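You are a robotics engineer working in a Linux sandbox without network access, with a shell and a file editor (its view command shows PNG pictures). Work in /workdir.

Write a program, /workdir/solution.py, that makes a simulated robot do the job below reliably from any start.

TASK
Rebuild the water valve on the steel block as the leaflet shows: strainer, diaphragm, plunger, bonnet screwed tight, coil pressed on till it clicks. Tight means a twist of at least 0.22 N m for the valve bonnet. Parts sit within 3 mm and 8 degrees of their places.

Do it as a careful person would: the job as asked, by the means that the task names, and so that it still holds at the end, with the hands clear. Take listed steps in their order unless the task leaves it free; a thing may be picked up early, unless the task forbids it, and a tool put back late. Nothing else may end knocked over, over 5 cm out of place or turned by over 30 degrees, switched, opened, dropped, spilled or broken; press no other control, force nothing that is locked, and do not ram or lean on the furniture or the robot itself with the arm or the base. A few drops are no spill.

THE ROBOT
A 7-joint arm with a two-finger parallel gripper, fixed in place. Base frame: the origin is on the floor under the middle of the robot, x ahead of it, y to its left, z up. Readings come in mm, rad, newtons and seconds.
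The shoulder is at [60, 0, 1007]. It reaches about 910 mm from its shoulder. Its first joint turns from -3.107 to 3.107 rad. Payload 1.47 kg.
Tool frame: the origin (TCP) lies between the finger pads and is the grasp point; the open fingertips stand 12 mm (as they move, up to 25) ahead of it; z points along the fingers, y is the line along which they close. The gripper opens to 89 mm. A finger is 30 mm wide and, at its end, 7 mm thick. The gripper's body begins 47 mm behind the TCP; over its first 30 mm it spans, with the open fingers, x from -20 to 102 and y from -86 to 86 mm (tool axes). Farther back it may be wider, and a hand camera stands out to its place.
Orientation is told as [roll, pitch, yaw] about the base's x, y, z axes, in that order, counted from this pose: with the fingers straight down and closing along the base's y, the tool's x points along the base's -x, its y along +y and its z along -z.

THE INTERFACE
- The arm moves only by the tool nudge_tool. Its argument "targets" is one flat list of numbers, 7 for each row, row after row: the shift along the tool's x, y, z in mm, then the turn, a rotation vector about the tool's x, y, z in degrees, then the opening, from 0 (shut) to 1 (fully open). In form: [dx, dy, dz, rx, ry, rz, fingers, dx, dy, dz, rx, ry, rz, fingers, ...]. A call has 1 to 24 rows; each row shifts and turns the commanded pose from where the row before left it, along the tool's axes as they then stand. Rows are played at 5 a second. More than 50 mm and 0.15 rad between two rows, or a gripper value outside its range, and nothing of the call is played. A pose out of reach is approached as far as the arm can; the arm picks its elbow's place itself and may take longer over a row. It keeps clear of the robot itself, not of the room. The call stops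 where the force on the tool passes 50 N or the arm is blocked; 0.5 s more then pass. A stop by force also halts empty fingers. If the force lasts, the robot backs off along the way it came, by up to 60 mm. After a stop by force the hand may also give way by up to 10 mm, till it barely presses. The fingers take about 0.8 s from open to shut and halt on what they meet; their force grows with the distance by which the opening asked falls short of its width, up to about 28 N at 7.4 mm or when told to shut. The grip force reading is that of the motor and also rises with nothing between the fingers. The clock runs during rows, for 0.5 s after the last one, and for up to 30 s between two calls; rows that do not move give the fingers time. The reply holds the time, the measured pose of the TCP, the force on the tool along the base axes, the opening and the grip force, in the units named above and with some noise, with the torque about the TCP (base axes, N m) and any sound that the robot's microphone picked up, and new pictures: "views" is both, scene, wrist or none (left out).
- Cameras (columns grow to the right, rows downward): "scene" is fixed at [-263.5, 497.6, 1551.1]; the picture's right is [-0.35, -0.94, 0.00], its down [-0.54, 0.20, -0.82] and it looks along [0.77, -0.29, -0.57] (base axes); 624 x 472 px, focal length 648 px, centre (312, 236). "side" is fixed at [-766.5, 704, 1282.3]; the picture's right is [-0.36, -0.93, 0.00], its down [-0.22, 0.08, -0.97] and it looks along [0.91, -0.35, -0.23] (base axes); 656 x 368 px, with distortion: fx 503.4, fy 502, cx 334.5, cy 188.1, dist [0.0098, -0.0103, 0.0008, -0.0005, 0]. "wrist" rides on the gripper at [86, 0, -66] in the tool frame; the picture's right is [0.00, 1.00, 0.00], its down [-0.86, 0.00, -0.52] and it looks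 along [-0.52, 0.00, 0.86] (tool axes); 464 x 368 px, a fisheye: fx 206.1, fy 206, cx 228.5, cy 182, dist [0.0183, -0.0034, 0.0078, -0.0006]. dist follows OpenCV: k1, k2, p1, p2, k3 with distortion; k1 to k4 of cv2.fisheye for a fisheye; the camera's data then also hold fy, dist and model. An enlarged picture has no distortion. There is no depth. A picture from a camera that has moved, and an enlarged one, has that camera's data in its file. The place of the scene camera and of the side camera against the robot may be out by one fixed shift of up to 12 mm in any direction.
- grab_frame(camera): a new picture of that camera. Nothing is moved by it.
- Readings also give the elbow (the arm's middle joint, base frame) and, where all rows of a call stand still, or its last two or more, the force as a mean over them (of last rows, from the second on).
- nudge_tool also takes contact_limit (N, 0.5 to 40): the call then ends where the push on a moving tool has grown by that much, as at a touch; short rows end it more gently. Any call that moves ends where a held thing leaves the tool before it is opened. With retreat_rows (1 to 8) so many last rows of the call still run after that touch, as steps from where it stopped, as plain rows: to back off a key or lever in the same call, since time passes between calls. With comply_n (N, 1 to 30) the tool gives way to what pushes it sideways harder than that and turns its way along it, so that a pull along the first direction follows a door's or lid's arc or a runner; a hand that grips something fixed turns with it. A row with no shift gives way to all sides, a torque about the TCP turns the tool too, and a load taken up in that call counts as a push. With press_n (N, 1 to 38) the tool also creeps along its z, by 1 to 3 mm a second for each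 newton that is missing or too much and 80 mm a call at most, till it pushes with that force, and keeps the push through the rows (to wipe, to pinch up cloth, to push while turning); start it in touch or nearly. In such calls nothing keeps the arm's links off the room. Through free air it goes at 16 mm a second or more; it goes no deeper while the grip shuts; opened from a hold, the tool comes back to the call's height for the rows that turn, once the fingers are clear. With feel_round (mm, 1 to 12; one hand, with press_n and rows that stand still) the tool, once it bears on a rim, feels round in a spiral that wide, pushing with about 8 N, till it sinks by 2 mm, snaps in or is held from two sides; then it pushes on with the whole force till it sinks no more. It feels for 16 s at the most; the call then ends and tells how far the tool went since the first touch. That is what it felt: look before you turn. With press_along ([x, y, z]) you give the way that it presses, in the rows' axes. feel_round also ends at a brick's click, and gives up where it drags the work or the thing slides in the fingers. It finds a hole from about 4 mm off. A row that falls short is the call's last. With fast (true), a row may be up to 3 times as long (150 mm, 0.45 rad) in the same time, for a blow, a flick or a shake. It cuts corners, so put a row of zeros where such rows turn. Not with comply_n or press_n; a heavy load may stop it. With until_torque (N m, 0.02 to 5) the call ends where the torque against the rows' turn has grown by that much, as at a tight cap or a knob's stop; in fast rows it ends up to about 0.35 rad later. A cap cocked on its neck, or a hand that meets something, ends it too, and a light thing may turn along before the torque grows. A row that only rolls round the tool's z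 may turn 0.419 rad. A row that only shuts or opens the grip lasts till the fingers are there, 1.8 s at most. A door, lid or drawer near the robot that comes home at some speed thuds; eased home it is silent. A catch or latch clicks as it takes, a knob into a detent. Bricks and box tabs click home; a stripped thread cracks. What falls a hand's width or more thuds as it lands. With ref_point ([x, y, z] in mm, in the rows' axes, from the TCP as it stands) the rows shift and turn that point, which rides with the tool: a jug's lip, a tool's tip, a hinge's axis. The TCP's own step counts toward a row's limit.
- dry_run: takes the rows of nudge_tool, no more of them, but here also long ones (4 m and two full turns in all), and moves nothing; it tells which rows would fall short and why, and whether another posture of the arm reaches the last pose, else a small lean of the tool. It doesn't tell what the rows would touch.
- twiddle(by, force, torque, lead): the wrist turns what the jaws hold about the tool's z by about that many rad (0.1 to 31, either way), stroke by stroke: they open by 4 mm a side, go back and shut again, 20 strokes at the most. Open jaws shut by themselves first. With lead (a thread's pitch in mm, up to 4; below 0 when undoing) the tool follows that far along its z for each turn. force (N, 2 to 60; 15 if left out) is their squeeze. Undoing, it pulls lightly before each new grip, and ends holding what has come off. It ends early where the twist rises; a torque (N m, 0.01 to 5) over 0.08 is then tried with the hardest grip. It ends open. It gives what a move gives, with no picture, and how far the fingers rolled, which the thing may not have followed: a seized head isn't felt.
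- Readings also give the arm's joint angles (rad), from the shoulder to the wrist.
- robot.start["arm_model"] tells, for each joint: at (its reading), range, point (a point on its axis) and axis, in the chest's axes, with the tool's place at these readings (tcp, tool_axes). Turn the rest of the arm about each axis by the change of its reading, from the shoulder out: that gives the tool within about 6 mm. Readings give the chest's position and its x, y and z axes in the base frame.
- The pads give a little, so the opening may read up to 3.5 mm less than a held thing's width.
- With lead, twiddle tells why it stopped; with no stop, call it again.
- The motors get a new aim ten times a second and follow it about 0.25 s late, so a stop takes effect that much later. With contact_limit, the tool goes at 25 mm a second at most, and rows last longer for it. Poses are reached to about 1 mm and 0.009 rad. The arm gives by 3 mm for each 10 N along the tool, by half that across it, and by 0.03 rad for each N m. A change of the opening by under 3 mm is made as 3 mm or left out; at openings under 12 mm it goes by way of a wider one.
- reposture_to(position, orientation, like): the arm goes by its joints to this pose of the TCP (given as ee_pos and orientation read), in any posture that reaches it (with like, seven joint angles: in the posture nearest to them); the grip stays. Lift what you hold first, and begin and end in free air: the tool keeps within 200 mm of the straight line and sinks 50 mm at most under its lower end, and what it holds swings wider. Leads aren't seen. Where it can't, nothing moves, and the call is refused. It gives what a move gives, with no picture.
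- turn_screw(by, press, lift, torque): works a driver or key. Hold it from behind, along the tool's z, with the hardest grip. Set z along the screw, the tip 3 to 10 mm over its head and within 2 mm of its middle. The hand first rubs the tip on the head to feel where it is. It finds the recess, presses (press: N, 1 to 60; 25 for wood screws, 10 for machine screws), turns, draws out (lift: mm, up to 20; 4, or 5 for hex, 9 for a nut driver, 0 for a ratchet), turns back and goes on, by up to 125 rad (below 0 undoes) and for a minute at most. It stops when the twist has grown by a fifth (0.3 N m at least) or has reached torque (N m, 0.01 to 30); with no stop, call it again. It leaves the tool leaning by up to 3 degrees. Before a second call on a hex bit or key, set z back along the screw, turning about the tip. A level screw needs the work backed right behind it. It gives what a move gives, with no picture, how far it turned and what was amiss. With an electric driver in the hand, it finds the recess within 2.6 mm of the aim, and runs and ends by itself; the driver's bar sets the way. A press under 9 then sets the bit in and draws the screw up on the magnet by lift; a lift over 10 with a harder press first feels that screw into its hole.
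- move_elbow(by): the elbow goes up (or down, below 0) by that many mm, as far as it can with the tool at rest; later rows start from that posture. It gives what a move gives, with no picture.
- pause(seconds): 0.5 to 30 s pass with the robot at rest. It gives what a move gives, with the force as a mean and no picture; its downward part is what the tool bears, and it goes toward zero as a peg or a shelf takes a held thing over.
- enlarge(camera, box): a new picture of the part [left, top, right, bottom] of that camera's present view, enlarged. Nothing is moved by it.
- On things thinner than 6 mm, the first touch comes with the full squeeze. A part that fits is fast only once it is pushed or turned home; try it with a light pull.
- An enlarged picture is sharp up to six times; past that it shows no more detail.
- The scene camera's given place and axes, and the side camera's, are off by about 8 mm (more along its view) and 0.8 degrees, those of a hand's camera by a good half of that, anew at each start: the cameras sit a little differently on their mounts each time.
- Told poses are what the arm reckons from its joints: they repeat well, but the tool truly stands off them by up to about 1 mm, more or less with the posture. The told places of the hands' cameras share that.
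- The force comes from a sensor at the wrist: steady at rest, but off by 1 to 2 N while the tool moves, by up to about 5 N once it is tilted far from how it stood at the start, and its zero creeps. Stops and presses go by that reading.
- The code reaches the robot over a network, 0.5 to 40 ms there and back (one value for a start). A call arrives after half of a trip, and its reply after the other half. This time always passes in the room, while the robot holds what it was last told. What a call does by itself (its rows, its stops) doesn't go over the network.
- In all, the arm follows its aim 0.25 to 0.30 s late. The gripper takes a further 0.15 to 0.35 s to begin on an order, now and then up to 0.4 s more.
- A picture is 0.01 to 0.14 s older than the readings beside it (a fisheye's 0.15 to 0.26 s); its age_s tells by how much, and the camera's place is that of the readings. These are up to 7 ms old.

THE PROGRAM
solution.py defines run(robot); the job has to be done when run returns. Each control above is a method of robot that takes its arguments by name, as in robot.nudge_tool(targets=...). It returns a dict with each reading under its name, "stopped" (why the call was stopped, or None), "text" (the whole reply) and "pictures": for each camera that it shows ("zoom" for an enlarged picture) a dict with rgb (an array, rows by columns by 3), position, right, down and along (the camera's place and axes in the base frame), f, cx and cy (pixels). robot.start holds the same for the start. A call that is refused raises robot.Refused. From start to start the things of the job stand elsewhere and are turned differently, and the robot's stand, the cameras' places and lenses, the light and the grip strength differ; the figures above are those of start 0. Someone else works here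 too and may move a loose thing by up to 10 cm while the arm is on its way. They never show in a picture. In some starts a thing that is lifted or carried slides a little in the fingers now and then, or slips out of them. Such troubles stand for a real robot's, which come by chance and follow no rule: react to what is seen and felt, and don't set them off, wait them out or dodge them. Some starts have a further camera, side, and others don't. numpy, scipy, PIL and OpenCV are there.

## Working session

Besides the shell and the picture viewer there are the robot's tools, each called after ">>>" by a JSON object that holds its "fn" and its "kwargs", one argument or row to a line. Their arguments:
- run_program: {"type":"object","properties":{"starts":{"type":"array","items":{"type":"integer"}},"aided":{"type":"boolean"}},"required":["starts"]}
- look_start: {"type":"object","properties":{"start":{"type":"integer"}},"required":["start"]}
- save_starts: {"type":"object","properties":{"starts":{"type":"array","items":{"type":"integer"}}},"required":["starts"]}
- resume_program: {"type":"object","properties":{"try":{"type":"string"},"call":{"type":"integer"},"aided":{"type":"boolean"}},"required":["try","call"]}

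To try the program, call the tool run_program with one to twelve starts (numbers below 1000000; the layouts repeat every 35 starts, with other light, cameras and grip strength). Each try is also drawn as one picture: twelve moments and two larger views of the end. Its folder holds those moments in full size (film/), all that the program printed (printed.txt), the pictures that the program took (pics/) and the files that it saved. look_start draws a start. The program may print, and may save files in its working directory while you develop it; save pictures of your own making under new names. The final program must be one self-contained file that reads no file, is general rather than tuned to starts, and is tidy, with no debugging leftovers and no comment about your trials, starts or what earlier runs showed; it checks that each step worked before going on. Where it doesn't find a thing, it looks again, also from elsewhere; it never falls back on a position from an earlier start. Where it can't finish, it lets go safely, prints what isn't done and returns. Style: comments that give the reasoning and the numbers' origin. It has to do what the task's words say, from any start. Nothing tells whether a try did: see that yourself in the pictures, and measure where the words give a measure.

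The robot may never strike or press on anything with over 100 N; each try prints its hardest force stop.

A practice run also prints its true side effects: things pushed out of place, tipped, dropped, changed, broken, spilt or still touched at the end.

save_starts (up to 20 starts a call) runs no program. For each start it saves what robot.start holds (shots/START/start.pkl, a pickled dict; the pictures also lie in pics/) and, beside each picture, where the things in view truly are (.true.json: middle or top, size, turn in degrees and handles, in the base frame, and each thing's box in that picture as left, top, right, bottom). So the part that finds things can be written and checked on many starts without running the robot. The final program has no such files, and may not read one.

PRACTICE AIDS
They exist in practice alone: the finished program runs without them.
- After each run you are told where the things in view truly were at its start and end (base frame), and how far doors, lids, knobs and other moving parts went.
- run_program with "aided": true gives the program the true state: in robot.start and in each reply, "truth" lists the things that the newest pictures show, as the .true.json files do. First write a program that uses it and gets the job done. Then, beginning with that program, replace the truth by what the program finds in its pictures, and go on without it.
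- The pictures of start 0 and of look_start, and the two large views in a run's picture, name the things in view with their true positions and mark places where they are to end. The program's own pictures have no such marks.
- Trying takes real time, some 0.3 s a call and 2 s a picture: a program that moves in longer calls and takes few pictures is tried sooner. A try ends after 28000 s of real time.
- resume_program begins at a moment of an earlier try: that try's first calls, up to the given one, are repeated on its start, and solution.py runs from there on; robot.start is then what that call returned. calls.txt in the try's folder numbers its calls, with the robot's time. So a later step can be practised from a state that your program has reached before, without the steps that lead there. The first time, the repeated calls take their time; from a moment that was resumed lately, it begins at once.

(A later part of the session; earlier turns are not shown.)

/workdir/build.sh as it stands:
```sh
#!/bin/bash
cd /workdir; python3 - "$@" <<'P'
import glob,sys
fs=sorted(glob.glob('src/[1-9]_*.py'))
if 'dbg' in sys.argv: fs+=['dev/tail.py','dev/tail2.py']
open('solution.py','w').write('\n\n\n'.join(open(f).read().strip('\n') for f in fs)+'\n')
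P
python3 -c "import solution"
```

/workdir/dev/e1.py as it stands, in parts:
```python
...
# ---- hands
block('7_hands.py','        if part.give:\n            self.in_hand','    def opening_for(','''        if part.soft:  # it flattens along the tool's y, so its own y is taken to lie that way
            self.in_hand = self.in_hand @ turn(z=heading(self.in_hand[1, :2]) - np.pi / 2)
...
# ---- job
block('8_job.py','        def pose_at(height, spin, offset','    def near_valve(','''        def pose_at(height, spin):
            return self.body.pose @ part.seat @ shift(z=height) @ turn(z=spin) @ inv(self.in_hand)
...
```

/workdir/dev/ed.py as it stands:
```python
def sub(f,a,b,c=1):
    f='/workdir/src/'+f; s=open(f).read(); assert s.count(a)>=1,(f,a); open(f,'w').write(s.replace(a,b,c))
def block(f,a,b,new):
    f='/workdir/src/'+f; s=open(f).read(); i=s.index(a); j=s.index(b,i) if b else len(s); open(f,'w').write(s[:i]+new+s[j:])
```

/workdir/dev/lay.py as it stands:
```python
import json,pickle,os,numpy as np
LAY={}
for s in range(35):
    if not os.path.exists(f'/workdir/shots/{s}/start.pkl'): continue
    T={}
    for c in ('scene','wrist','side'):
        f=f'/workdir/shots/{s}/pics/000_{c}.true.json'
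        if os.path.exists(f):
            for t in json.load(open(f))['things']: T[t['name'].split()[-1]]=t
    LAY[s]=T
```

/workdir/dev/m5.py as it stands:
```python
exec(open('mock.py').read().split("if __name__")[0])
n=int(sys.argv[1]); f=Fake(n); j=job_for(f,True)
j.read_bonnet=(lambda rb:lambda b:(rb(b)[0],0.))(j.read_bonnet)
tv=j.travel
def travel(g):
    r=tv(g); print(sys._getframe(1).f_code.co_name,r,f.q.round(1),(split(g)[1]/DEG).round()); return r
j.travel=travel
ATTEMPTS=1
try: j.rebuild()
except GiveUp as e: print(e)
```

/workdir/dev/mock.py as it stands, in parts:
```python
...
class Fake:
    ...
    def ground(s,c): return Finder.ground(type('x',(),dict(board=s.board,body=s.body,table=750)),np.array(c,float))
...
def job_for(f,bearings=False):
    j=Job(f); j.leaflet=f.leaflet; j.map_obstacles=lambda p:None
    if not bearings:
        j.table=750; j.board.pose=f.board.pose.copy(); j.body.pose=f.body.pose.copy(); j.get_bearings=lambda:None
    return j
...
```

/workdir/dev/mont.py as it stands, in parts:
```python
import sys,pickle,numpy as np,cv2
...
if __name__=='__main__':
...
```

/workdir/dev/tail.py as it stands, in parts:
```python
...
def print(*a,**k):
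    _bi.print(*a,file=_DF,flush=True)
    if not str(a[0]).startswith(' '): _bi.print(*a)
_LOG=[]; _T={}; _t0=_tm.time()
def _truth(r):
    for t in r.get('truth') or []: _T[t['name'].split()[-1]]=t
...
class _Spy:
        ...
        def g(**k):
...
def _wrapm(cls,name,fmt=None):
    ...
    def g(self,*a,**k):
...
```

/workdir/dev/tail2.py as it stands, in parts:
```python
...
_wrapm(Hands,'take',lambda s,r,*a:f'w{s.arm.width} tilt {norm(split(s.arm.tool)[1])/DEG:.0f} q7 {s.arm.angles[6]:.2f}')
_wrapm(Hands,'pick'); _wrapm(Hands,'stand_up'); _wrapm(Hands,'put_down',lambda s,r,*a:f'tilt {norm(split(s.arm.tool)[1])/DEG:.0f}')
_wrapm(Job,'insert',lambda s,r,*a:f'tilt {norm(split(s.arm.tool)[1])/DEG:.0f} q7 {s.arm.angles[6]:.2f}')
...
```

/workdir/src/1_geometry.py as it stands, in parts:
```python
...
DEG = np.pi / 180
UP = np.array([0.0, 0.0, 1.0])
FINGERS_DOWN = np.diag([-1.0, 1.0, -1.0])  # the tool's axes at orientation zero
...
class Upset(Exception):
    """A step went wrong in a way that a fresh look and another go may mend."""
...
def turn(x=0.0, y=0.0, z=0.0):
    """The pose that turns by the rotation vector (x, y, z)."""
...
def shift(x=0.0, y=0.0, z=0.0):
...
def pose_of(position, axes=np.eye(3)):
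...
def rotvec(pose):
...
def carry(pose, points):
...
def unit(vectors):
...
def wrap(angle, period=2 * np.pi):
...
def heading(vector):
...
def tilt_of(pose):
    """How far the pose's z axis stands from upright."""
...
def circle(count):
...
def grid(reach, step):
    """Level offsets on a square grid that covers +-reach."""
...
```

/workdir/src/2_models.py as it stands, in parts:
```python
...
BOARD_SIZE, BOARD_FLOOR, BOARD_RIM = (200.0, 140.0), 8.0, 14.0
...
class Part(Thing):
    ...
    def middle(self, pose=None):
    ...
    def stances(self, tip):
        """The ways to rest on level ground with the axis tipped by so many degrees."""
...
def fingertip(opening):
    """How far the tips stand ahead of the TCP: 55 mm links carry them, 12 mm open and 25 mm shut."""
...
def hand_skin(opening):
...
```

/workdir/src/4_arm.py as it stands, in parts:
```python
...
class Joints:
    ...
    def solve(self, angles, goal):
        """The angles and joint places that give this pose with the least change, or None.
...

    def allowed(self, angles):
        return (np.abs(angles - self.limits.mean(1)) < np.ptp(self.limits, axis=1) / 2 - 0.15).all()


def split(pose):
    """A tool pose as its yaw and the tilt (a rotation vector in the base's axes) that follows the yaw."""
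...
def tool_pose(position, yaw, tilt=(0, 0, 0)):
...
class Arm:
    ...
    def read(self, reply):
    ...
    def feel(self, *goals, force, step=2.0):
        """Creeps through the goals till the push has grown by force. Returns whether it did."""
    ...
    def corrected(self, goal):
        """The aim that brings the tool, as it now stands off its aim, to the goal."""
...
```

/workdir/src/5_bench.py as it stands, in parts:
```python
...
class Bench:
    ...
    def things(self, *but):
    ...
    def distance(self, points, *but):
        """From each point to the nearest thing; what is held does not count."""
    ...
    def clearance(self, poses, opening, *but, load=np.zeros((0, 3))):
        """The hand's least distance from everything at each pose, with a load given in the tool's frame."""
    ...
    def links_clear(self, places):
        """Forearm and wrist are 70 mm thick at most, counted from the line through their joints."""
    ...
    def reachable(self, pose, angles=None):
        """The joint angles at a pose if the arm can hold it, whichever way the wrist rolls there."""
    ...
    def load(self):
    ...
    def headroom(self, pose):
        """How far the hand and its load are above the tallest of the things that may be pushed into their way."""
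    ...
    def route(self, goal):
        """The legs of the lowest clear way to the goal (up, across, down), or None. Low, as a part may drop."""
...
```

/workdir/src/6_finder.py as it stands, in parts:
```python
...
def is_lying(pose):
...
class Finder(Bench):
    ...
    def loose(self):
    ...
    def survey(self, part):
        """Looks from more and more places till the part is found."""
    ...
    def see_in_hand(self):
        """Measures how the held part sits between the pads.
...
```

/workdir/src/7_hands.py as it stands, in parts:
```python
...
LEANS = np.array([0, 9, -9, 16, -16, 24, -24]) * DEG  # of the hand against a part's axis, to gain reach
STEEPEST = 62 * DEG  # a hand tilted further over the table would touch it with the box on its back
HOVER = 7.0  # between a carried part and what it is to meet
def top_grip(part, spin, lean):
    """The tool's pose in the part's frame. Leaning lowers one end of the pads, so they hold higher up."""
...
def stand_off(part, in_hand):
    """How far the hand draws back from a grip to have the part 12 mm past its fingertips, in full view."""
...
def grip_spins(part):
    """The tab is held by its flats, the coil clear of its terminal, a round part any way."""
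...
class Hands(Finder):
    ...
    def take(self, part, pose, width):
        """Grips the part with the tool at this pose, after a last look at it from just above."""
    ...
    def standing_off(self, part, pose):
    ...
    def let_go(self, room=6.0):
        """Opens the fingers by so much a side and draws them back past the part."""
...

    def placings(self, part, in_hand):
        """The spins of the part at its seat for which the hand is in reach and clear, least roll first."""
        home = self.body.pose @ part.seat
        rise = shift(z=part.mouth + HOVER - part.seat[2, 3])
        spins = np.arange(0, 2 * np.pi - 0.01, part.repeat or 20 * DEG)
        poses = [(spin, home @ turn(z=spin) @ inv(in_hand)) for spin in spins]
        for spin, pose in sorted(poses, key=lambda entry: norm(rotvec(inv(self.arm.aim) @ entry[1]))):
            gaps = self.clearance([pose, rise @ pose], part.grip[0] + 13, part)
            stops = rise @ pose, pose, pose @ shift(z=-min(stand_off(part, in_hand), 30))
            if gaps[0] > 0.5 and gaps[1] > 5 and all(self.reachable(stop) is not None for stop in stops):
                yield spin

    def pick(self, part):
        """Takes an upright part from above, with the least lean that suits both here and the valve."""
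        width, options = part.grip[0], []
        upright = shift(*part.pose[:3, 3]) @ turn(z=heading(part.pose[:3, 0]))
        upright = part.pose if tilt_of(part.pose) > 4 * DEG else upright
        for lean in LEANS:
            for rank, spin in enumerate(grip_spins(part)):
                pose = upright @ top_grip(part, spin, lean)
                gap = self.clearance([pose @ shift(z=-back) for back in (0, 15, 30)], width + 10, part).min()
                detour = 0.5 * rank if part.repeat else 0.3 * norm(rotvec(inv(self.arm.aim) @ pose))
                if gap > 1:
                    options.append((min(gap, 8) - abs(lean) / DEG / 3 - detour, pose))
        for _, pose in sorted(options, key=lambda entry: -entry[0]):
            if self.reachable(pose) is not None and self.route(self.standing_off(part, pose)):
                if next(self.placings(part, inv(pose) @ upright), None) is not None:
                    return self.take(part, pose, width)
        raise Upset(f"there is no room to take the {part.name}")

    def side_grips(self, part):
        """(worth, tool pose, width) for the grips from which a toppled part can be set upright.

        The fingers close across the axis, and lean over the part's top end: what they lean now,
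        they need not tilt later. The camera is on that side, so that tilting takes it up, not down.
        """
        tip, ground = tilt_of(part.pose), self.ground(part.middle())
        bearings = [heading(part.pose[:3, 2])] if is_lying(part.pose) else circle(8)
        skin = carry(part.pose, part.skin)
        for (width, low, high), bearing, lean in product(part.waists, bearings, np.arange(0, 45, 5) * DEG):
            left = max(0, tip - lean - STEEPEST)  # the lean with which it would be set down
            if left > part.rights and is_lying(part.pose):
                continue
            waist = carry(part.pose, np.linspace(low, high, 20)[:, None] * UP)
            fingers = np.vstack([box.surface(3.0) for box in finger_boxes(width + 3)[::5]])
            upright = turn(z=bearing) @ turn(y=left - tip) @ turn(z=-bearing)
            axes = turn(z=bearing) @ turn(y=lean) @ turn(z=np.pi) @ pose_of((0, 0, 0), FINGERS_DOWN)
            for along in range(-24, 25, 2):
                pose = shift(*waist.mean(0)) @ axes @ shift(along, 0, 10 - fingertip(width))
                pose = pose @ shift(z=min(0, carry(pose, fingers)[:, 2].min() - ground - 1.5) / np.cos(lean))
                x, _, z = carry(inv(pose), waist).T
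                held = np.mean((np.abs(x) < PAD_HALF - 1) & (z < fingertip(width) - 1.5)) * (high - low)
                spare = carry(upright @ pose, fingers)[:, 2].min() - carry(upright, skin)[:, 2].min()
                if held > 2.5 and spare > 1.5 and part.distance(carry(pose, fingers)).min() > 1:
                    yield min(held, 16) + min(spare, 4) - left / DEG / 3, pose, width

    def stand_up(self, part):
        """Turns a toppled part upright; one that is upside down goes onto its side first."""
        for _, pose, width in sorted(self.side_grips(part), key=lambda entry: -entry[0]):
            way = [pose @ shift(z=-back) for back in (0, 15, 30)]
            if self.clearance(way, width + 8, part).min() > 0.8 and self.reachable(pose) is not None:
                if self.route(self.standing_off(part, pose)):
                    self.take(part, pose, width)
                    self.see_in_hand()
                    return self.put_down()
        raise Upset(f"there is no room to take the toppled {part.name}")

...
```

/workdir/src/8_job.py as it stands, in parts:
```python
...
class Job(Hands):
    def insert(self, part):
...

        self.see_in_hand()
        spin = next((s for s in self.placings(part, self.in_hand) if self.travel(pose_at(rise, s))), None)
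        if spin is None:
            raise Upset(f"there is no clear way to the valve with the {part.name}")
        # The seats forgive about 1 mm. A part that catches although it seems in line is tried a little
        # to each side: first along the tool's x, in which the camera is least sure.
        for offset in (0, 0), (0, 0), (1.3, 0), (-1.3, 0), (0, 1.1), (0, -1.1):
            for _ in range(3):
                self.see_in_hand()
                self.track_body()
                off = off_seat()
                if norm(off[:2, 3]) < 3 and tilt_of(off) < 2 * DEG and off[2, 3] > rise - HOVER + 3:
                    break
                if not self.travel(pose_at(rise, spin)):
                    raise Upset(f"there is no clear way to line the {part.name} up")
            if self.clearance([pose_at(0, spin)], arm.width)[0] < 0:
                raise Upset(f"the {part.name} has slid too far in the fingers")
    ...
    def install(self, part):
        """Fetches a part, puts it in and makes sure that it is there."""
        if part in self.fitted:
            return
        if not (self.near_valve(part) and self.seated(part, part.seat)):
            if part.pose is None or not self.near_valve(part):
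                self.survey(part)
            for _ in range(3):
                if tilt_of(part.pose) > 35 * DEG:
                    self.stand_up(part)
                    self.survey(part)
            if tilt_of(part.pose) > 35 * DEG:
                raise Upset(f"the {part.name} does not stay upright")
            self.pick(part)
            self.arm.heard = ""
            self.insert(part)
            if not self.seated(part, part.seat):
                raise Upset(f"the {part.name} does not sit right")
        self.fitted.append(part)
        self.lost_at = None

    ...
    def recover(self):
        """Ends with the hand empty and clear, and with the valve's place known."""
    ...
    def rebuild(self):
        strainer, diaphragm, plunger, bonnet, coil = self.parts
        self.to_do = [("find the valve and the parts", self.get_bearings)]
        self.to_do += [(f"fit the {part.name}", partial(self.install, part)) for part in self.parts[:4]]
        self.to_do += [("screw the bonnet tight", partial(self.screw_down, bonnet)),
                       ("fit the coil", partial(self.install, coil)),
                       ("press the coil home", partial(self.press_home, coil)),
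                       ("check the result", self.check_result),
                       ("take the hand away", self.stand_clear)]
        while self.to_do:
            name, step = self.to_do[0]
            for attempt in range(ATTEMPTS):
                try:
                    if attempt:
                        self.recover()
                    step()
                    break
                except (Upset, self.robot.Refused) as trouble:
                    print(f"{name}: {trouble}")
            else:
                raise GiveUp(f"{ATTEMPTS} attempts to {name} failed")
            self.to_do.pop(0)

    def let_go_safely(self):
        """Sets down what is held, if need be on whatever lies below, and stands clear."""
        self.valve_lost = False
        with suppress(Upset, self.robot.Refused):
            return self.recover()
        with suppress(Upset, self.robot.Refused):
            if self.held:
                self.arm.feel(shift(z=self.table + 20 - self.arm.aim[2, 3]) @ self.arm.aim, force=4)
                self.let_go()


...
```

```bash
cd /workdir/dev; cat > e2.py <<'P'
from ed import *
block('7_hands.py','    def pick(self, part):','    def side_grips(self, part):','''    def grab(self, part, grips):
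        """Takes the part by the first of the grips that is clear and in reach. Returns whether there was one."""
        for pose, width in grips:
            way = [pose @ shift(z=-back) for back in (0, 15, 30)]
            if self.clearance(way, width + 8, part).min() > 0.8 and self.reachable(pose) is not None:
                if self.route(self.standing_off(part, pose)):
                    self.take(part, pose, width)
                    return True
        return False

    def top_grips(self, part):
        """(tool pose, width) for an upright part: the roomiest, least leaning and nearest first."""
        width, options = part.grip[0], []
        upright = shift(*part.pose[:3, 3]) @ turn(z=heading(part.pose[:3, 0]))
        upright = part.pose if tilt_of(part.pose) > 4 * DEG else upright
        for lean, (rank, spin) in product(LEANS, enumerate(grip_spins(part))):
            pose = upright @ top_grip(part, spin, lean)
            gap = self.clearance([pose @ shift(z=-back) for back in (0, 15, 30)], width + 10, part).min()
            detour = 0.5 * rank if part.repeat else 0.3 * norm(rotvec(inv(self.arm.aim) @ pose))
            if gap > 1:
                options.append((min(gap, 8) - abs(lean) / DEG / 3 - detour, pose))
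        return [(pose, width) for _, pose in sorted(options, key=lambda entry: -entry[0])]

    def fitting_grips(self, part):
        """The grips from above with which the part can also be brought into its seat."""
        for pose, width in self.top_grips(part):
            if self.reachable(pose) is not None:
                if next(self.placings(part, inv(pose) @ part.pose), None) is not None:
                    yield pose, width

''')
sub('7_hands.py','"""(worth, tool pose, width) for the grips from which a toppled part can be set upright.',
'"""The grips from which a toppled part can be set upright, or an upside-down one on its side.')
sub('7_hands.py','''        skin = carry(part.pose, part.skin)
        for (width''','''        skin, options = carry(part.pose, part.skin), []
        for (width''')
block('7_hands.py','                    yield min(held, 16)',None,'''                    options.append((min(held, 16) + min(spare, 4) - left / DEG / 3, pose, width))
        return [(pose, width) for _, pose, width in sorted(options, key=lambda entry: -entry[0])]

    def any_grips(self, part):
        """Grips that are only good for moving a part: a lying one by its waist or, if it lies level, its ends."""
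        if not is_lying(part.pose):
            yield from self.top_grips(part) if part.pose[2, 2] > 0 else self.side_grips(part)
            return
        holds = [(width, (low + high) / 2, 0) for width, low, high in part.waists]
        holds += [(part.height, part.height / 2, np.pi / 2)] * int(abs(part.pose[2, 2]) < 0.1)
        for along, lean, (width, at, spin), flip in product((0, 12, -12), LEANS, holds, circle(2)):
            pose = tool_pose(carry(part.pose, at * UP), heading(part.pose[:3, 2]) + spin + flip) @ turn(y=lean)
            pose = pose @ shift(along, 0, 3 - fingertip(width))  # the tips reach 3 mm past the axis
            if part.distance(carry(pose, hand_skin(width + 4))).min() > 1:
                yield pose, width

    def fetch(self, part):
        """Ends with the part in the fingers, ready for its seat. It is stood up and given room as needed."""
        for _ in range(5):
            if tilt_of(part.pose) < 35 * DEG:
                if self.grab(part, self.fitting_grips(part)):
                    return
                self.make_room(part)
            elif self.grab(part, self.side_grips(part)):
                self.see_in_hand()
                self.put_down(self.upright_holds(), self.free_spots(self.taken_from))
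            else:
                self.make_room(part)
            self.survey(part)
        raise Upset(f"the {part.name} does not come to stand where it can be taken")

    def make_room(self, part):
        """Moves a cramped part to an open place as it is, or else a neighbour that hems it in."""
        gaps = {other: norm(other.middle() - part.middle()) for other in self.loose() if other.pose is not None}
        for other in sorted(gaps, key=gaps.get):
            if gaps[other] < 90 and self.grab(other, self.any_grips(other)):
                self.see_in_hand()
                return self.put_down([pose_of((0, 0, 0), self.arm.aim[:3, :3])], self.free_spots())
        raise Upset(f"there is no room to take the {part.name}")

    def free_spots(self, first=None):
        """The most open places on the board, after the one given unless that is at the valve."""
        spots = [first] if first is not None and self.body.distance(first) > 15 else []
        floor = grid(70, 10)
        floor = carry(self.board.pose, floor[np.abs(floor[:, 1]) < 40] + (BOARD_FLOOR + 10) * UP)
        room = np.min([thing.distance(floor) for thing in self.things(self.held, self.board)], axis=0)
        for spot in floor[np.argsort(-np.minimum(room, 45) + 0.1 * norm(floor - floor.mean(0), axis=1))]:
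            if len(spots) < 8 and all(norm((spot - other)[:2]) > 25 for other in spots):
                spots.append(spot)
        return spots

    def upright_holds(self):
        """Attitudes of the hand that hold the part as upright as it can tilt, and then less so."""
        # The tilt that would right it. The other way, the camera allows 30 degrees only.
        slant = max(wrap(np.arctan2(self.in_hand[0, 2], -self.in_hand[2, 2]) - 1) + 1, -30 * DEG)
        limits = STEEPEST, STEEPEST - 5 * DEG, STEEPEST - 12 * DEG, 0
        return [pose_of((0, 0, 0), FINGERS_DOWN) @ turn(y=np.clip(slant, -most, most)) for most in limits]

    def put_down(self, attitudes, spots):
        """Sets the held part down and lets go, with the first attitude that has room, turned any way."""
        arm, part = self.arm, self.held
        opening = arm.width / part.squeeze + 13
        for attitude in attitudes:
            options = []
            for (rank, spot), yaw in product(enumerate(spots), circle(12)):
                resting = part.resting(turn(z=yaw) @ attitude @ self.in_hand)
                pose = shift(*spot[:2], self.ground(spot)) @ resting @ inv(self.in_hand)
                way = [shift(z=10) @ pose @ shift(z=-back) for back in (0, 30, 60)]
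                gap = min(self.clearance(way, opening).min(),
                          self.distance(carry(way[0] @ self.in_hand, part.skin)).min())
                if gap > 6 and self.clearance([pose], opening)[0] > 0.8:
                    cost = norm(rotvec(inv(arm.aim) @ pose)) + 0.3 * rank
                    if is_lying(resting):  # standing it up will need room over its top end
                        cost -= min(self.distance(spot + 120 * (resting[:3, 2] + UP)), 110) / 15
                    options.append((cost, pose))
            for _, pose in sorted(options, key=lambda entry: entry[0]):
                if all(self.reachable(pose @ shift(z=-back)) is not None for back in (0, 60)):
                    if self.travel(shift(z=20) @ pose):
                        arm.feel(*[arm.corrected(shift(z=z) @ pose) for z in (6, -4)], force=3, step=1.5)
                        self.let_go()
                        self.lost_at = part.middle()
                        if tilt_of(part.pose) < 2 * part.rights:  # it rocks upright
                            part.pose = shift(*self.lost_at[:2], self.ground(self.lost_at)) @ part.stances(0)[0]
                        return
        raise Upset(f"there is no room to put the {part.name} down")
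''')
block('8_job.py','            for _ in range(3):\n                if tilt_of','            self.arm.heard = ""','            self.fetch(part)\n')
sub('8_job.py','            self.put_down()','            self.put_down(self.upright_holds(), self.free_spots(self.taken_from))')
sub('8_job.py','''                except (Upset, self.robot.Refused) as trouble:
                    print(f"{name}: {trouble}")''','''                except GiveUp:
                    raise
                except Exception as trouble:  # an upset, a refused call or a fit with no solution: look afresh
                    print(f"{name}: {trouble}")''')
sub('8_job.py','''        with suppress(Upset, self.robot.Refused):
            return self.recover()
        with suppress(Upset, self.robot.Refused):''','''        with suppress(Exception):
            return self.recover()
        with suppress(Exception):''')
sub('4_arm.py','''    def allowed(self, angles):
        return (np.abs(angles - self.limits.mean(1)) < np.ptp(self.limits, axis=1) / 2 - 0.15).all()''',
'''    def allowed(self, angles):
        """Clear of the joints' ends, and of a straight wrist, through which joints 5 and 7 would spin."""
        within = np.abs(angles - self.limits.mean(1)) < np.ptp(self.limits, axis=1) / 2 - 0.15
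        return within.all() and angles[5] > 0.3''')
P
python3 e2.py
python3 - <<'P'
s=open('/workdir/dev/tail.py').read()
s=s.replace("""    if not str(a[0]).startswith(' '): _bi.print(*a)""","""    if not str(a[0]).startswith(' '): _bi.print(*a)
    _e=__import__('sys').exc_info()[1]
    if _e is not None and not isinstance(_e,(Upset,GiveUp)) and ': ' in str(a[0]): _bi.print(_tb.format_exc()[-700:])""")
s=s.replace("_wrapm(Hands,'pick'); _wrapm(Hands,'stand_up');","_wrapm(Hands,'fetch'); _wrapm(Hands,'make_room');")
open('/workdir/dev/tail.py','w').write(s)
P
cat lib.py; cd ..; ./build.sh; cd dev; (timeout 500 python3 -u mock.py 26 32 3 > /tmp/a.txt 2>&1 &) ; timeout 500 python3 -u mock.py 28 13 34; sleep 5; cat /tmp/a.txt
```

```text
import glob,sys,pickle,time,os
sys.path.insert(0,'/workdir/dev')
exec(''.join(open(f).read() for f in sorted(glob.glob('/workdir/src/[1-9]_*.py'))))
from mont import mont
from lay import LAY
np.set_printoptions(precision=2,suppress=True,linewidth=160)
def overlay(view,things,k=2):
    im=cv2.resize(view.rgb,None,fx=k,fy=k,interpolation=cv2.INTER_CUBIC)
    for t,p,*o in things:
        for u in view.traced(t,p,*o)[1]:
            if abs(u).max()<3000: cv2.circle(im,tuple(int(x) for x in ((u+.5)*k-.5)*8),9,(0,255,0),-1,cv2.LINE_AA,3)
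    return im
fit the strainer: there is no clear way to the valve with the strainer
28 done 410.1999999999885 209 42.19349789619446 ['strainer', 'diaphragm', 'plunger', 'bonnet', 'coil']
13 done 352.99999999999085 176 38.14641213417053 ['strainer', 'diaphragm', 'plunger', 'bonnet', 'coil']
34 done 376.49999999999 187 38.5565230846405 ['strainer', 'diaphragm', 'plunger', 'bonnet', 'coil']
26 done 397.0999999999887 192 50.27238059043884 ['strainer', 'diaphragm', 'plunger', 'bonnet', 'coil']
32 done 349.0999999999912 175 37.775630474090576 ['strainer', 'diaphragm', 'plunger', 'bonnet', 'coil']
fit the strainer: the strainer has moved
```

```bash
cd /workdir/dev; cat /tmp/a.txt; timeout 300 python3 -u m5.py 28 | tail -22
```

```text
26 done 397.0999999999887 192 50.27238059043884 ['strainer', 'diaphragm', 'plunger', 'bonnet', 'coil']
32 done 349.0999999999912 175 37.775630474090576 ['strainer', 'diaphragm', 'plunger', 'bonnet', 'coil']
fit the strainer: the strainer has moved
overview True [ 0.6  0.1 -0.   1.6  0.   1.5 -1.6] [ 0.  0. -0.]
overview True [ 0.6  0.1 -0.   1.6  0.   1.5  1.6] [0. 0. 0.]
find_body True [ 0.6  0.6 -0.1  0.9  0.1  1.7  1.6] [ 0.  0. -0.]
calibrate True [ 0.6  0.9 -0.2  0.8  0.1  1.4  2.3] [0. 0. 0.]
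calibrate True [ 0.6  0.5 -0.1  1.9 -0.   0.3  1.6] [ 13. -25.   0.]
calibrate True [ 0.4  0.7  0.2  1.2 -0.1  1.2  0.6] [ 0.  0. -0.]
calibrate False [ 0.4  0.7  0.2  1.2 -0.1  1.2  0.6] [ 13. -25.   0.]
calibrate True [ 0.4  0.5 -0.   1.5  0.   0.8 -1.5] [  6. -12.   0.]
calibrate True [ 0.4  0.9  0.1  0.9 -0.1  1.3 -2.3] [ 0.  0. -0.]
survey_from True [ 0.3  0.2  0.2  1.8 -0.   1.1 -2.3] [ 0.  0. -0.]
take True [ 0.3  0.2  0.1  2.3 -0.   0.6 -1.6] [0. 0. 0.]
put_down True [ 0.4  0.2  0.2  2.3 -0.1  0.6 -1.8] [ 0.  0. -0.]
survey_from True [ 0.4  0.2  0.2  1.8 -0.   1.1 -1.9] [ 0.  0. -0.]
take True [ 0.5  0.3  0.   2.1 -0.1  0.9 -0.2] [-8.  6.  0.]
put_down True [ 0.8  0.2  0.1  2.6 -2.1  0.9  2.8] [ -0. -62.  -0.]
survey_from True [ 0.7  0.2 -0.1  1.8  0.   1.1  2.5] [0. 0. 0.]
take True [ 0.5  0.2  0.   2.3 -0.   0.7  0.6] [ 0.  0. -0.]
fit the strainer: there is no clear way to the valve with the strainer
1 attempts to fit the strainer failed
```

```bash
cd /workdir/dev; cat /tmp/a.txt; cat > m6.py <<'P'
exec(open('mock.py').read().split("if __name__")[0])
n=int(sys.argv[1]); f=Fake(n); j=job_for(f,True)
j.read_bonnet=(lambda rb:lambda b:(rb(b)[0],0.))(j.read_bonnet)
rt=j.route
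def route(g):
    r=rt(g)
    if r is None and sys._getframe(2).f_code.co_name in('<genexpr>','insert'):
        print('no route',g[:3,3],split(g),j.clearance([j.arm.aim,g],j.arm.width,load=j.load()),j.reachable(g), j.headroom(j.arm.aim), j.headroom(g))
        ps=j.passable
        def p2(poses):
            q=j.arm.angles
            for k,p in enumerate(poses):
                s=j.arm.joints.solve(q,p)
                if s is None: print('  unreach',k,len(poses),p[:3,3]); break
                q=s[0]
                if not j.links_clear(s[1]): print('  links',k,len(poses),q); break
                if not j.arm.joints.allowed(q): print('  limit',k,len(poses),q); break
            else: print('  ok',j.clearance(poses,j.arm.width,load=j.load()).min())
            return ps(poses)
        j.passable=p2; rt(g); j.passable=ps
    return r
j.route=route
ATTEMPTS=1
try: j.rebuild()
except GiveUp as e: print(e)
P
timeout 300 python3 -u m6.py 28 | tail -42
```

```text
26 done 397.0999999999887 192 50.27238059043884 ['strainer', 'diaphragm', 'plunger', 'bonnet', 'coil']
32 done 349.0999999999912 175 37.775630474090576 ['strainer', 'diaphragm', 'plunger', 'bonnet', 'coil']
fit the strainer: the strainer has moved
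3 done 416.59999999998814 203 43.325130462646484 ['strainer', 'diaphragm', 'plunger', 'bonnet', 'coil']
fit the strainer: there is no clear way to the valve with the strainer
1 attempts to fit the strainer failed
```

```bash
cd /workdir/dev; cat > m6.py <<'P'
exec(open('mock.py').read().split("if __name__")[0])
n=int(sys.argv[1]); f=Fake(n); j=job_for(f,True)
j.read_bonnet=(lambda rb:lambda b:(rb(b)[0],0.))(j.read_bonnet)
pl=j.placings
def placings(part,in_hand):
    self=j
    home = self.body.pose @ part.seat
    rise = shift(z=part.mouth + HOVER - part.seat[2, 3])
    spins = np.arange(0, 2 * np.pi - 0.01, part.repeat or 20 * DEG)
    for spin in spins:
        pose=home @ turn(z=spin) @ inv(in_hand)
        gaps = self.clearance([pose, rise @ pose], part.grip[0] + 13, part)
        stops = rise @ pose, pose, pose @ shift(z=-min(stand_off(part, in_hand), 30))
        print(sys._getframe(1).f_code.co_name,round(spin,1),gaps,[self.reachable(s) for s in stops],[(lambda r: r and r[0])(self.arm.joints.solve(self.arm.angles,s)) for s in stops][:1])
    return pl(part,in_hand)
j.placings=placings
ATTEMPTS=1
try: j.rebuild()
except GiveUp as e: print(e)
P
timeout 300 python3 -u m6.py 28 | tail -12
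```

```text
fitting_grips 0.0 [ 2.94 23.93] [None, None, None] [None]
fitting_grips 3.1 [ 2.94 23.93] [None, array([ 0.53,  1.17, -0.05,  0.61,  0.06,  1.36,  1.93]), None] [None]
fitting_grips 0.0 [ 2.95 23.95] [None, None, None] [None]
fitting_grips 3.1 [ 2.95 23.95] [array([ 0.64,  1.16, -0.43,  0.6 ,  0.41,  1.42, -1.32]), array([ 0.66,  1.15, -0.43,  0.69,  0.42,  1.35, -1.33]), array([ 0.64,  1.16, -0.43,  0.61,  0.41,  1.42, -1.32])] [array([ 0.64,  1.16, -0.43,  0.6 ,  0.41,  1.42,  4.96])]
insert 0.0 [ 2.93 23.93] [None, None, None] [None]
insert 3.1 [ 2.93 23.93] [None, array([ 0.42,  1.15,  0.24,  0.65, -0.23,  1.35, -1.14]), None] [None]
fit the strainer: there is no clear way to the valve with the strainer
1 attempts to fit the strainer failed
```

```bash
cd /workdir/dev; cat > e2.py <<'P'
from ed import *
sub('7_hands.py','''    def placings(self, part, in_hand):
        """The spins of the part at its seat for which the hand is in reach and clear, least roll first."""
        home = self.body.pose @ part.seat
''','''    def placings(self, part, in_hand, spare=0.0):
        """The spins of the part at its seat for which the hand is clear, with reach to spare. Least roll first."""
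        home = self.body.pose @ part.seat
        further = shift(*spare * unit(home[:3, 3] - self.arm.joints.shoulder))
''')
sub('7_hands.py','all(self.reachable(stop) is not None for stop in stops)','all(self.reachable(further @ stop) is not None for stop in stops)')
sub('7_hands.py','next(self.placings(part, inv(pose) @ part.pose), None)','next(self.placings(part, inv(pose) @ part.pose, 5), None)')
sub('4_arm.py','angles[5] > 0.3','angles[5] > 0.2')
P
python3 e2.py; cd ..; ./build.sh dbg; cd dev; (timeout 500 python3 -u mock.py 26 1 10 > /tmp/a.txt 2>&1 &) ; timeout 500 python3 -u mock.py 28 30 4; sleep 15; cat /tmp/a.txt
```

```text
28 done 386.3999999999896 193 34.641430139541626 ['strainer', 'diaphragm', 'plunger', 'bonnet', 'coil']
30 done 338.2999999999915 166 30.769609212875366 ['strainer', 'diaphragm', 'plunger', 'bonnet', 'coil']
find the valve and the parts: there are too few clear views of the valve
FAKE: joint limit [-2.63 -0.38  3.13  1.62 -0.02  0.89  1.5 ]
FAKE: joint limit [-2.63 -0.38  3.13  1.62 -0.02  0.89  1.5 ]
FAKE: joint limit [-2.63 -0.38  3.13  1.62 -0.02  0.89  1.5 ]
FAKE: joint limit [-2.63 -0.38  3.13  1.62 -0.02  0.89  1.5 ]
4 gave up the valve on its steel block is nowhere to be seen
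FAKE: joint limit [-2.63 -0.38  3.13  1.62 -0.02  0.89  1.5 ]
FAKE: joint limit [-2.63 -0.38  3.13  1.62 -0.02  0.89  1.5 ]
FAKE: joint limit [-2.63 -0.38  3.13  1.62 -0.02  0.9   1.5 ]
FAKE: joint limit [-2.63 -0.37  3.13  1.62 -0.02  0.91  1.5 ]
FAKE: joint limit [-2.63 -0.36  3.13  1.61 -0.02  0.93  1.5 ]
FAKE: joint limit [-2.63 -0.35  3.13  1.61 -0.02  0.94  1.5 ]
FAKE: joint limit [-2.63 -0.34  3.13  1.61 -0.02  0.95  1.5 ]
FAKE: joint limit [-2.63 -0.34  3.13  1.6  -0.02  0.96  1.5 ]
FAKE: joint limit [-2.63 -0.33  3.13  1.6  -0.02  0.97  1.5 ]
FAKE: joint limit [-2.63 -0.32  3.13  1.59 -0.02  0.99  1.5 ]
FAKE: joint limit [-2.63 -0.31  3.13  1.58 -0.02  1.    1.5 ]
FAKE: joint limit [-2.63 -0.31  3.13  1.58 -0.02  1.    1.5 ]
FAKE: joint limit [-2.63 -0.31  3.13  1.58 -0.02  1.    1.5 ]
FAKE: joint limit [-2.63 -0.31  3.13  1.58 -0.02  1.    1.5 ]
FAKE: joint limit [-2.63 -0.31  3.13  1.58 -0.02  1.    1.5 ]
FAKE: joint limit [-2.63 -0.31  3.13  1.58 -0.02  1.    1.5 ]
fit the coil: there is no clear way to the valve with the coil
fit the coil: the coil has moved
26 done 441.899999999987 220 45.82866907119751 ['strainer', 'diaphragm', 'plunger', 'bonnet', 'coil']
1 done 331.19999999999175 163 30.389817237854004 ['strainer', 'diaphragm', 'plunger', 'bonnet', 'coil']Traceback (most recent call last):
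  File "<string>", line 1, in <module>
    import solution
  File "/workdir/solution.py", line 1862, in <module>
    _wrapm(Hands,'pick'); _wrapm(Hands,'stand_up'); _wrapm(Hands,'put_down',lambda s,r,*a:f'tilt {norm(split(s.arm.tool)[1])/DEG:.0f}')
    ~~~~~~^^^^^^^^^^^^^^
  File "/workdir/solution.py", line 1834, in _wrapm
    f=getattr(cls,name)
AttributeError: type object 'Hands' has no attribute 'pick'
```

```bash
cd /workdir/dev; sed -i "s/_wrapm(Hands,'pick'); _wrapm(Hands,'stand_up');/_wrapm(Hands,'fetch'); _wrapm(Hands,'make_room');/" tail.py tail2.py; grep -n "stand_up\|'fetch'" tail*.py | cut -c1-100; grep -n "_tb.format_exc" tail*.py | cut -c1-80; cd ..; ./build.sh dbg; cd dev; (timeout 300 python3 -u m5.py 26 > /tmp/a.txt &); timeout 300 python3 -u m5.py 4 | tail -22; sleep 45; tail -42 /tmp/a.txt
```

```text
tail2.py:14:_wrapm(Hands,'fetch'); _wrapm(Hands,'make_room'); _wrapm(Hands,'put_down',lambda s,r,*a:
tail.py:11:    if _e is not None and not isinstance(_e,(Upset,GiveUp)) and ': ' 
overview True [-1.8 -0.1  2.4  1.6  0.   1.5  1.6] [ 0.  0. -0.]
overview True [-1.8 -0.1  2.4  1.6  0.1  1.5 -1.6] [ 0.  0. -0.]
find_body True [-2.7 -0.6  3.   0.9  0.1  1.6 -1.6] [0. 0. 0.]
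calibrate False [-2.7 -0.6  3.   0.9  0.1  1.6 -1.6] [ 0.  0. -0.]
calibrate False [-2.7 -0.6  3.   0.9  0.1  1.6 -1.6] [ 11. -26.  -0.]
calibrate True [-2.6 -0.6  2.9  1.4  0.1  1.1 -0.6] [ 0.  0. -0.]
calibrate False [-2.6 -0.6  2.9  1.4  0.1  1.1 -0.6] [ 11. -26.  -0.]
calibrate True [-2.6 -0.5  3.1  1.6  0.   0.8  1.5] [  6. -13.   0.]
calibrate False [-2.6 -0.5  3.1  1.6  0.   0.8  1.5] [0. 0. 0.]
find the valve and the parts: there are too few clear views of the valve
1 attempts to find the valve and the parts failed
overview True [ 0.8  0.  -0.4  1.7  0.   1.5 -1.6] [0. 0. 0.]
overview True [ 0.8  0.  -0.2  1.7  0.   1.5  1.6] [0. 0. 0.]
find_body True [ 0.5  0.6 -0.4  0.8  0.2  1.7  1.6] [ 0.  0. -0.]
calibrate True [ 0.5  0.9 -0.4  0.8  0.3  1.5  2.2] [0. 0. 0.]
calibrate True [ 0.8  0.3 -0.4  2.1  0.2  0.2  1.10 done 325.69999999999203 160 40.41572904586792 ['strainer', 'diaphragm', 'plungercalibrate False [ 0.5  0.5 -0.2  1.6  0.1  1.   0.5] [  8. -27.   0.]
calibrate True [ 0.1  0.4  0.1  1.8 -0.   0.7 -1.5] [  4. -13.  -0.]
calibrate True [ 0.1  0.9  0.2  0.9 -0.2  1.3 -2.3] [ 0.  0. -0.]
survey_from True [ 0.1  0.1  0.4  1.9 -0.1  1.1 -2.3] [0. 0. 0.]
take True [ 0.3  0.4  0.4  2.1 -0.5  0.6 -2. ] [ -1. -10.  -0.]
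put_down True [-0.3  0.9  0.5  1.5  0.6  1.3 -2.3] [54. 31. -0.]
survey_from True [-0.1  0.2  0.6  1.9 -0.1  1.1 -2.3] [0. 0. 0.]
take True [ 0.4  0.4  0.1  1.9 -0.1  0.8  1.6] [ 0.  0. -0.]
<genexpr> True [ 0.3  0.7 -0.   1.3  0.   1.1  1.8] [-0.  0. -0.]
seated True [ 0.3  0.7 -0.   1.2  0.   1.2  1.9] [0. 0. 0.]
seated False [ 0.3  0.7 -0.   1.2  0.   1.2  1.9] [  6. -24.  -0.]
seated True [ 0.3  0.3  0.   2.1 -0.2  0.3  1.4] [  6. -24.   0.]
survey_from True [ 0.4  0.   0.2  2.  -0.   1.1  1.5] [0. 0. 0.]
take True [ 0.4  0.3  0.1  2.1 -0.1  0.7  1.6] [0. 0. 0.]
<genexpr> True [ 0.3  0.8  0.1  1.2 -0.1  1.1  1.2] [-0. -0. -0.]
seated True [ 0.4  0.7  0.1  1.3 -0.1  1.2  1.4] [ 0.  0. -0.]
seated True [ 0.   0.3  0.3  2.2 -0.3  0.2  0.2] [  8. -24.   0.]
survey_from True [ 0.  -0.1  0.5  2.1  0.   1.1  0.2] [ 0.  0. -0.]
take True [ 0.2  0.2  0.5  2.3 -0.2  0.7  0.5] [ 0.  0. -0.]
<genexpr> True [ 0.1  0.8  0.4  1.3 -0.3  1.1  0.3] [ 0. -0.  0.]
seated True [ 0.1  0.5  0.4  1.5 -0.2  1.2  0.4] [ 0.  0. -0.]
seated True [ 0.4  0.5 -0.   1.8 -0.   0.5  2.5] [  8. -24.   0.]
survey_from True [ 0.5  0.1  0.   1.9 -0.   1.1  2.5] [ 0.  0. -0.]
take True [ 0.2  0.8  0.3  1.4 -0.2  1.6  0. ] [-15.  26.   0.]
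put_down True [ 0.2  0.1  0.4  2.6 -2.3  0.8  2.7] [ -0. -60.   0.]
survey_from True [ 0.3  0.2  0.2  1.9 -0.   1.1  2.6] [ 0.  0. -0.]
take True [ 0.3  0.2  0.2  2.2 -0.   0.8  2.6] [ 0.  0. -0.]
<genexpr> True [ 0.3  0.8  0.1  1.2 -0.1  1.2  2.6] [ 0. -0.  0.]
seated True [ 0.3  0.9  0.1  0.9 -0.1  1.4  2.6] [ 0.  0. -0.]
seated True [ 0.1  0.3  0.3  2.  -0.4  0.4  1.6] [  8. -24.  -0.]
screw_down True [ 0.3  0.8  0.   1.2 -0.   1.2 -2.6] [ 0.  0. -0.]
survey_from True [ 0.4  0.2  0.   1.9 -0.   1.1 -2.5] [ 0.  0. -0.]
take True [ 0.6  0.1 -0.   2.4  0.   0.7  2.2] [0. 0. 0.]
fit the coil: there is no clear way to the valve with the coil
1 attempts to fit the coil failed
```

```bash
cd /workdir/dev; python3 - <<'P'
exec(open('/workdir/dev/lib.py').read())
for n in sorted(LAY):
    s=pickle.load(open(f'/workdir/shots/{n}/start.pkl','rb')); print(n,np.array(s['joint angles']),np.round(s['ee_pos']),np.array(s['orientation']),s['chest position'],np.array(s['chest axes'][0]))
P
cat t12.py; ls ../runs | tail -30
```

```text
0 [ 0.62 -0.07  0.    1.86  0.    1.35 -2.52] [ 435.  266. 1058.] [ 0. -0. -0.] [-0.1, 0.1, 1007.0] [1. 0. 0.]
1 [ 1.12 -0.48 -0.5   2.1  -0.22  1.46 -2.45] [ 380.  163. 1080.] [0. 0. 0.] [-0.1, -0.0, 1006.9] [1. 0. 0.]
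2 [ 0.7  -0.14  0.02  1.93  0.    1.35 -2.42] [ 390.  291. 1058.] [0. 0. 0.] [-0.1, 0.1, 1007.0] [1. 0. 0.]
3 [ 0.99 -0.38  0.    2.13  0.    1.39 -2.15] [ 261.  307. 1065.] [ 0.  0. -0.] [0.0, -0.2, 1007.0] [1. 0. 0.]
4 [-1.69 -1.11  0.81  2.13  0.75  1.87  2.15] [ 384.  -55. 1075.] [0. 0. 0.] [-0.0, -0.0, 1007.0] [1. 0. 0.]
5 [ 1.32 -0.26  0.01  2.02  0.    1.39 -1.82] [ 157.  390. 1070.] [0. 0. 0.] [-0.1, -0.1, 1006.9] [1. 0. 0.]
6 [ 0.7  -0.21  0.02  1.97  0.01  1.39 -2.42] [ 372.  275. 1070.] [-0.  0.  0.] [0.0, -0.1, 1007.1] [1. 0. 0.]
7 [ 1.24 -0.14  0.02  2.02  0.    1.26 -1.88] [ 191.  416. 1026.] [0. 0. 0.] [-0.1, -0.0, 1007.0] [1. 0. 0.]
8 [ 1.4  -0.55 -0.84  2.08 -0.41  1.46 -2.46] [ 426.  115. 1060.] [-0.  0.  0.] [0.1, 0.1, 1006.8] [1. 0. 0.]
9 [ 1.24 -0.01  0.02  1.77  0.    1.37 -1.88] [ 207.  455. 1063.] [0. 0. 0.] [0.0, 0.2, 1007.0] [1. 0. 0.]
10 [ 1.33 -0.81 -1.04  2.   -0.68  1.62 -2.71] [ 456.  -68. 1058.] [-0. -0.  0.] [-0.1, -0.1, 1007.0] [1. 0. 0.]
11 [ 1.14 -0.08  0.04  1.88  0.    1.34 -1.96] [ 232.  423. 1055.] [0. 0. 0.] [0.1, 0.0, 1007.0] [1. 0. 0.]
12 [ 1.19 -0.6  -0.56  2.19 -0.3   1.48 -2.4 ] [ 366.  140. 1072.] [ 0. -0.  0.] [-0.0, -0.0, 1007.1] [1. 0. 0.]
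13 [ 0.93 -0.24 -0.32  2.08 -0.08  1.3  -2.5 ] [ 406.  221. 1038.] [0. 0. 0.] [-0.3, 0.2, 1006.9] [1. 0. 0.]
14 [ 0.4   0.02  0.15  1.9  -0.    1.23 -2.59] [ 470.  252. 1010.] [ 0. -0.  0.] [-0.0, -0.1, 1006.8] [1. 0. 0.]
15 [ 1.15 -0.15  0.    1.84  0.    1.45 -2.  ] [ 238.  394. 1094.] [0. 0. 0.] [0.0, -0.0, 1007.2] [1. 0. 0.]
16 [ 0.65 -0.08  0.01  1.75  0.    1.48 -2.48] [ 416.  278. 1103.] [ 0.  0. -0.] [0.0, -0.0, 1007.0] [1. 0. 0.]
17 [ 1.35  0.04  0.03  1.75 -0.    1.35 -1.77] [ 156.  481. 1052.] [0. 0. 0.] [0.0, 0.2, 1007.1] [1. 0. 0.]
18 [ 0.62 -0.08 -0.    1.99  0.    1.23 -2.52] [ 430.  264. 1013.] [-0.  0.  0.] [-0.1, 0.2, 1007.1] [1. 0. 0.]
19 [ 0.87  0.05  0.02  1.67  0.    1.42 -2.25] [ 372.  383. 1076.] [0. 0. 0.] [-0.0, 0.0, 1007.2] [1. 0. 0.]
21 [ 1.4  -0.79 -1.03  2.08 -0.65  1.55 -2.59] [ 454.  -13. 1041.] [-0.  0.  0.] [0.1, -0.1, 1007.0] [1. 0. 0.]
22 [ 1.08 -0.44  0.06  2.3   0.02  1.29 -2.02] [ 204.  318. 1026.] [ 0.  0. -0.] [-0.1, 0.0, 1006.9] [1. 0. 0.]
23 [ 1.19 -0.59 -0.55  2.1  -0.29  1.56 -2.42] [ 369.  132. 1100.] [0. 0. 0.] [0.2, -0.2, 1007.1] [1. 0. 0.]
24 [ 1.25 -0.62 -0.67  2.05 -0.37  1.6  -2.47] [ 393.   97. 1105.] [ 0. -0.  0.] [0.1, -0.1, 1007.0] [1. 0. 0.]
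25 [ 1.14 -0.28 -0.54  2.04 -0.14  1.35 -2.49] [ 414.  206. 1054.] [ 0.  0. -0.] [-0.1, -0.2, 1007.1] [1. 0. 0.]
26 [ 1.19  0.06  0.    1.76  0.    1.32 -1.95] [ 243.  463. 1038.] [0. 0. 0.] [-0.1, 0.0, 1006.9] [1. 0. 0.]
27 [ 0.88 -0.12  0.01  1.95  0.    1.31 -2.26] [ 341.  344. 1046.] [0. 0. 0.] [0.1, -0.1, 1007.1] [1. 0. 0.]
28 [ 0.6  -0.1  -0.01  1.9   0.    1.34 -2.55] [ 434.  251. 1052.] [0. 0. 0.] [-0.1, -0.1, 1006.9] [1. 0. 0.]
29 [-0.64 -0.41  0.14  2.09  0.06  1.46  2.62] [ 380. -158. 1090.] [ 0. -0.  0.] [0.0, 0.1, 1007.0] [1. 0. 0.]
30 [ 1.07 -0.25  0.01  1.97  0.    1.42 -2.06] [ 248.  359. 1082.] [0. 0. 0.] [-0.1, -0.1, 1007.0] [1. 0. 0.]
31 [ 0.62  0.02  0.04  1.78  0.    1.33 -2.48] [ 442.  300. 1048.] [0. 0. 0.] [-0.0, -0.0, 1007.1] [1. 0. 0.]
32 [ 1.48 -0.71 -1.1   2.06 -0.63  1.48 -2.57] [ 473.   13. 1029.] [-0.   -0.01 -0.01] [-0.1, -0.1, 1007.1] [1. 0. 0.]
33 [ 0.96 -0.44  0.01  2.19  0.    1.4  -2.18] [ 259.  287. 1064.] [0. 0. 0.] [0.1, -0.1, 1007.1] [1. 0. 0.]
34 [-0.78 -0.24  0.29  2.16  0.07  1.22  2.62] [ 426. -182. 1010.] [ 0.  0. -0.] [-0.0, 0.2, 1007.2] [1. 0. 0.]
from t1 import *
for run in sys.argv[1:]:
    L=pickle.load(open(f'/workdir/runs/{run}/log.pkl','rb')); last=None; print(run); n=0
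    for i,l in enumerate(L):
        if last is None or abs(l['q'][[0,2]]-last[[0,2]]).max()>.25: print(i,l['q'],l['tool'][:3,3].round(),(split(l['tool'])[1]/DEG).round()); last=l['q']
014_start19
015_start19
016_start19
017_start3
017_start30
018_start0
018_start19
019_start19
020_start0
021_start1
021_start2
021_start3
021_start4
021_start5
021_start6
021_start7
021_start8
022_start4
023_start1
023_start10
023_start11
023_start12
023_start13
023_start14
023_start15
023_start16
023_start17
023_start3
023_start4
023_start9
```

```bash
cd /workdir/dev; python3 t12.py 021_start4 021_start8 021_start1 021_start3
```

```text
021_start4
0 [-1.26 -0.85  1.29  1.56  0.83  1.78  1.02] [ 434.  323. 1090.] [ 0. -0. -0.]
2 [-1.29 -0.21  1.8   1.61  0.21  1.49 -1.76] [ 455.  298. 1090.] [-0.  0.  0.]
4 [-0.24  0.41  1.2   1.44 -0.38  1.54 -1.18] [ 474.  338. 1083.] [0. 0. 0.]
5 [-0.02  0.72  0.87  0.87 -0.53  1.73 -0.98] [ 633.  236. 1077.] [ 0.  0. -0.]
7 [-0.52  0.61  0.9   1.92 -0.89  0.45 -1.01] [664. 203. 884.] [ 11. -26.  -0.]
8 [-0.11  0.76  0.71  1.36 -0.5   1.2  -0.27] [653. 229. 888.] [ 0. -0. -0.]
9 [ 0.02  0.36  0.41  2.13 -0.58  0.22  1.  ] [594. 263. 862.] [ 11. -26.   0.]
11 [ 0.39  0.88  0.15  0.96 -0.11  1.31  2.4 ] [671. 311. 892.] [0. 0. 0.]
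20 [-0.08  0.69  0.87  1.78 -0.63  0.98 -2.03] [514. 339. 823.] [-0.  0. -0.]
22 [ 0.32  1.16  0.27  0.58 -0.23  1.43  0.17] [715. 282. 854.] [0. 1. 0.]
28 [ 0.58  0.65 -0.14  1.49  0.1   0.57  2.41] [708. 323. 900.] [ 10. -23.  -0.]
021_start8
0 [ 1.33 -0.1  -0.76  1.79 -0.07  1.42 -1.54] [ 456.  231. 1081.] [ 0. -0. -0.]
2 [ 1.01 -0.08 -0.39  1.79 -0.03  1.42  1.63] [ 438.  259. 1081.] [-0. -0. -0.]
4 [ 0.65  0.62 -0.45  0.91  0.26  1.66  1.58] [ 625.  248. 1075.] [ 0.  0. -0.]
7 [ 0.57  0.58 -0.2   1.5   0.12  1.07  0.48] [622. 249. 882.] [-0.  0. -0.]
8 [ 0.26  0.28  0.07  2.25  0.04  0.12 -0.58] [605. 183. 857.] [ 10. -26.   0.]
10 [ 0.19  1.06  0.34  0.68 -0.3   1.43 -2.27] [732. 215. 887.] [-0.  0. -0.]
20 [ 0.67  0.7  -0.44  1.44  0.33  1.07  2.25] [653. 215. 854.] [ 0.  0. -0.]
26 [ 0.34  0.19  0.    2.35 -0.01  0.16  0.01] [567. 181. 853.] [  8. -23.  -0.]
38 [-0.06  0.57  0.46  1.7  -0.4   0.51 -2.21] [702. 230. 896.] [ 10. -23.   0.]
50 [ 0.11  0.37  0.21  1.99 -0.07  0.36 -1.26] [653. 193. 886.] [ 10. -23.   0.]
87 [-0.08  0.1   0.64  1.96 -0.07  1.1  -2.44] [483. 252. 959.] [0. 0. 0.]
97 [ 0.28  0.26  0.12  2.16 -0.09  0.28  0.07] [597. 231. 879.] [ 10. -23.  -0.]
102 [-0.21  0.42  0.51  1.93 -0.37  0.41 -2.22] [669. 174. 896.] [  9. -24.  -0.]
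104 [ 0.14  0.91  0.44  0.84 -0.35  1.44 -2.15] [706. 229. 930.] [ 0. -0. -0.]
106 [ 0.31  0.27  0.09  2.15 -0.05  0.28  0.04] [598. 231. 880.] [ 10. -23.   0.]
021_start1
0 [ 0.84 -0.13 -0.59  1.83 -0.07  1.42 -1.55] [ 497.   92. 1081.] [0. 0. 0.]
2 [ 0.52 -0.11 -0.22  1.84 -0.02  1.42  1.63] [ 489.  124. 1080.] [0. 0. 0.]
7 [ 0.26  0.64 -0.09  1.38  0.06  1.12  0.52] [684. 121. 885.] [-0. -0.  0.]
8 [-0.06  0.33  0.15  2.17 -0.07  0.16 -0.51] [652.  61. 859.] [  4. -28.  -0.]
10 [-0.14  0.91  0.45  0.97 -0.36  1.32 -2.2 ] [742.  61. 890.] [ 0. -0. -0.]
11 [-0.42 -0.02  0.61  2.08  0.01  1.08 -2.28] [513.  90. 960.] [0. 0. 0.]
20 [ 0.01  1.12  0.42  0.68 -0.38  1.39 -0.05] [763. 107. 854.] [0. 0. 0.]
26 [-0.48  0.82  0.79  1.44 -0.78  0.72 -2.04] [780.  71. 898.] [  4. -25.   0.]
28 [-1.04 -0.07  1.2   2.09  0.07  1.07 -2.17] [512.  82. 960.] [-0. -0.  0.]
32 [-0.33  0.88  0.76  1.29 -0.64  1.19 -1.94] [709.  92. 853.] [-2. -1.  0.]
021_start3
0 [ 0.66  0.   -0.21  1.72 -0.    1.42 -1.6 ] [ 493.  207. 1080.] [-0. -0. -0.]
7 [ 0.27  0.71  0.08  1.27 -0.06  1.17  0.58] [675. 210. 884.] [-0.  0.  0.]
8 [-0.04  0.38  0.27  2.11 -0.27  0.18 -0.36] [652. 146. 860.] [  8. -27.  -0.]
9 [-0.2   0.58  0.52  1.53 -0.34  0.87 -1.28] [708. 138. 918.] [  4. -13.  -0.]
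11 [-0.37  0.18  0.84  1.9  -0.15  1.13 -2.11] [522. 207. 964.] [0. 0. 0.]
21 [ 0.53  0.59  0.14  1.68 -0.27  0.99  2.3 ] [531. 323. 808.] [-10.  -1.  -0.]
```

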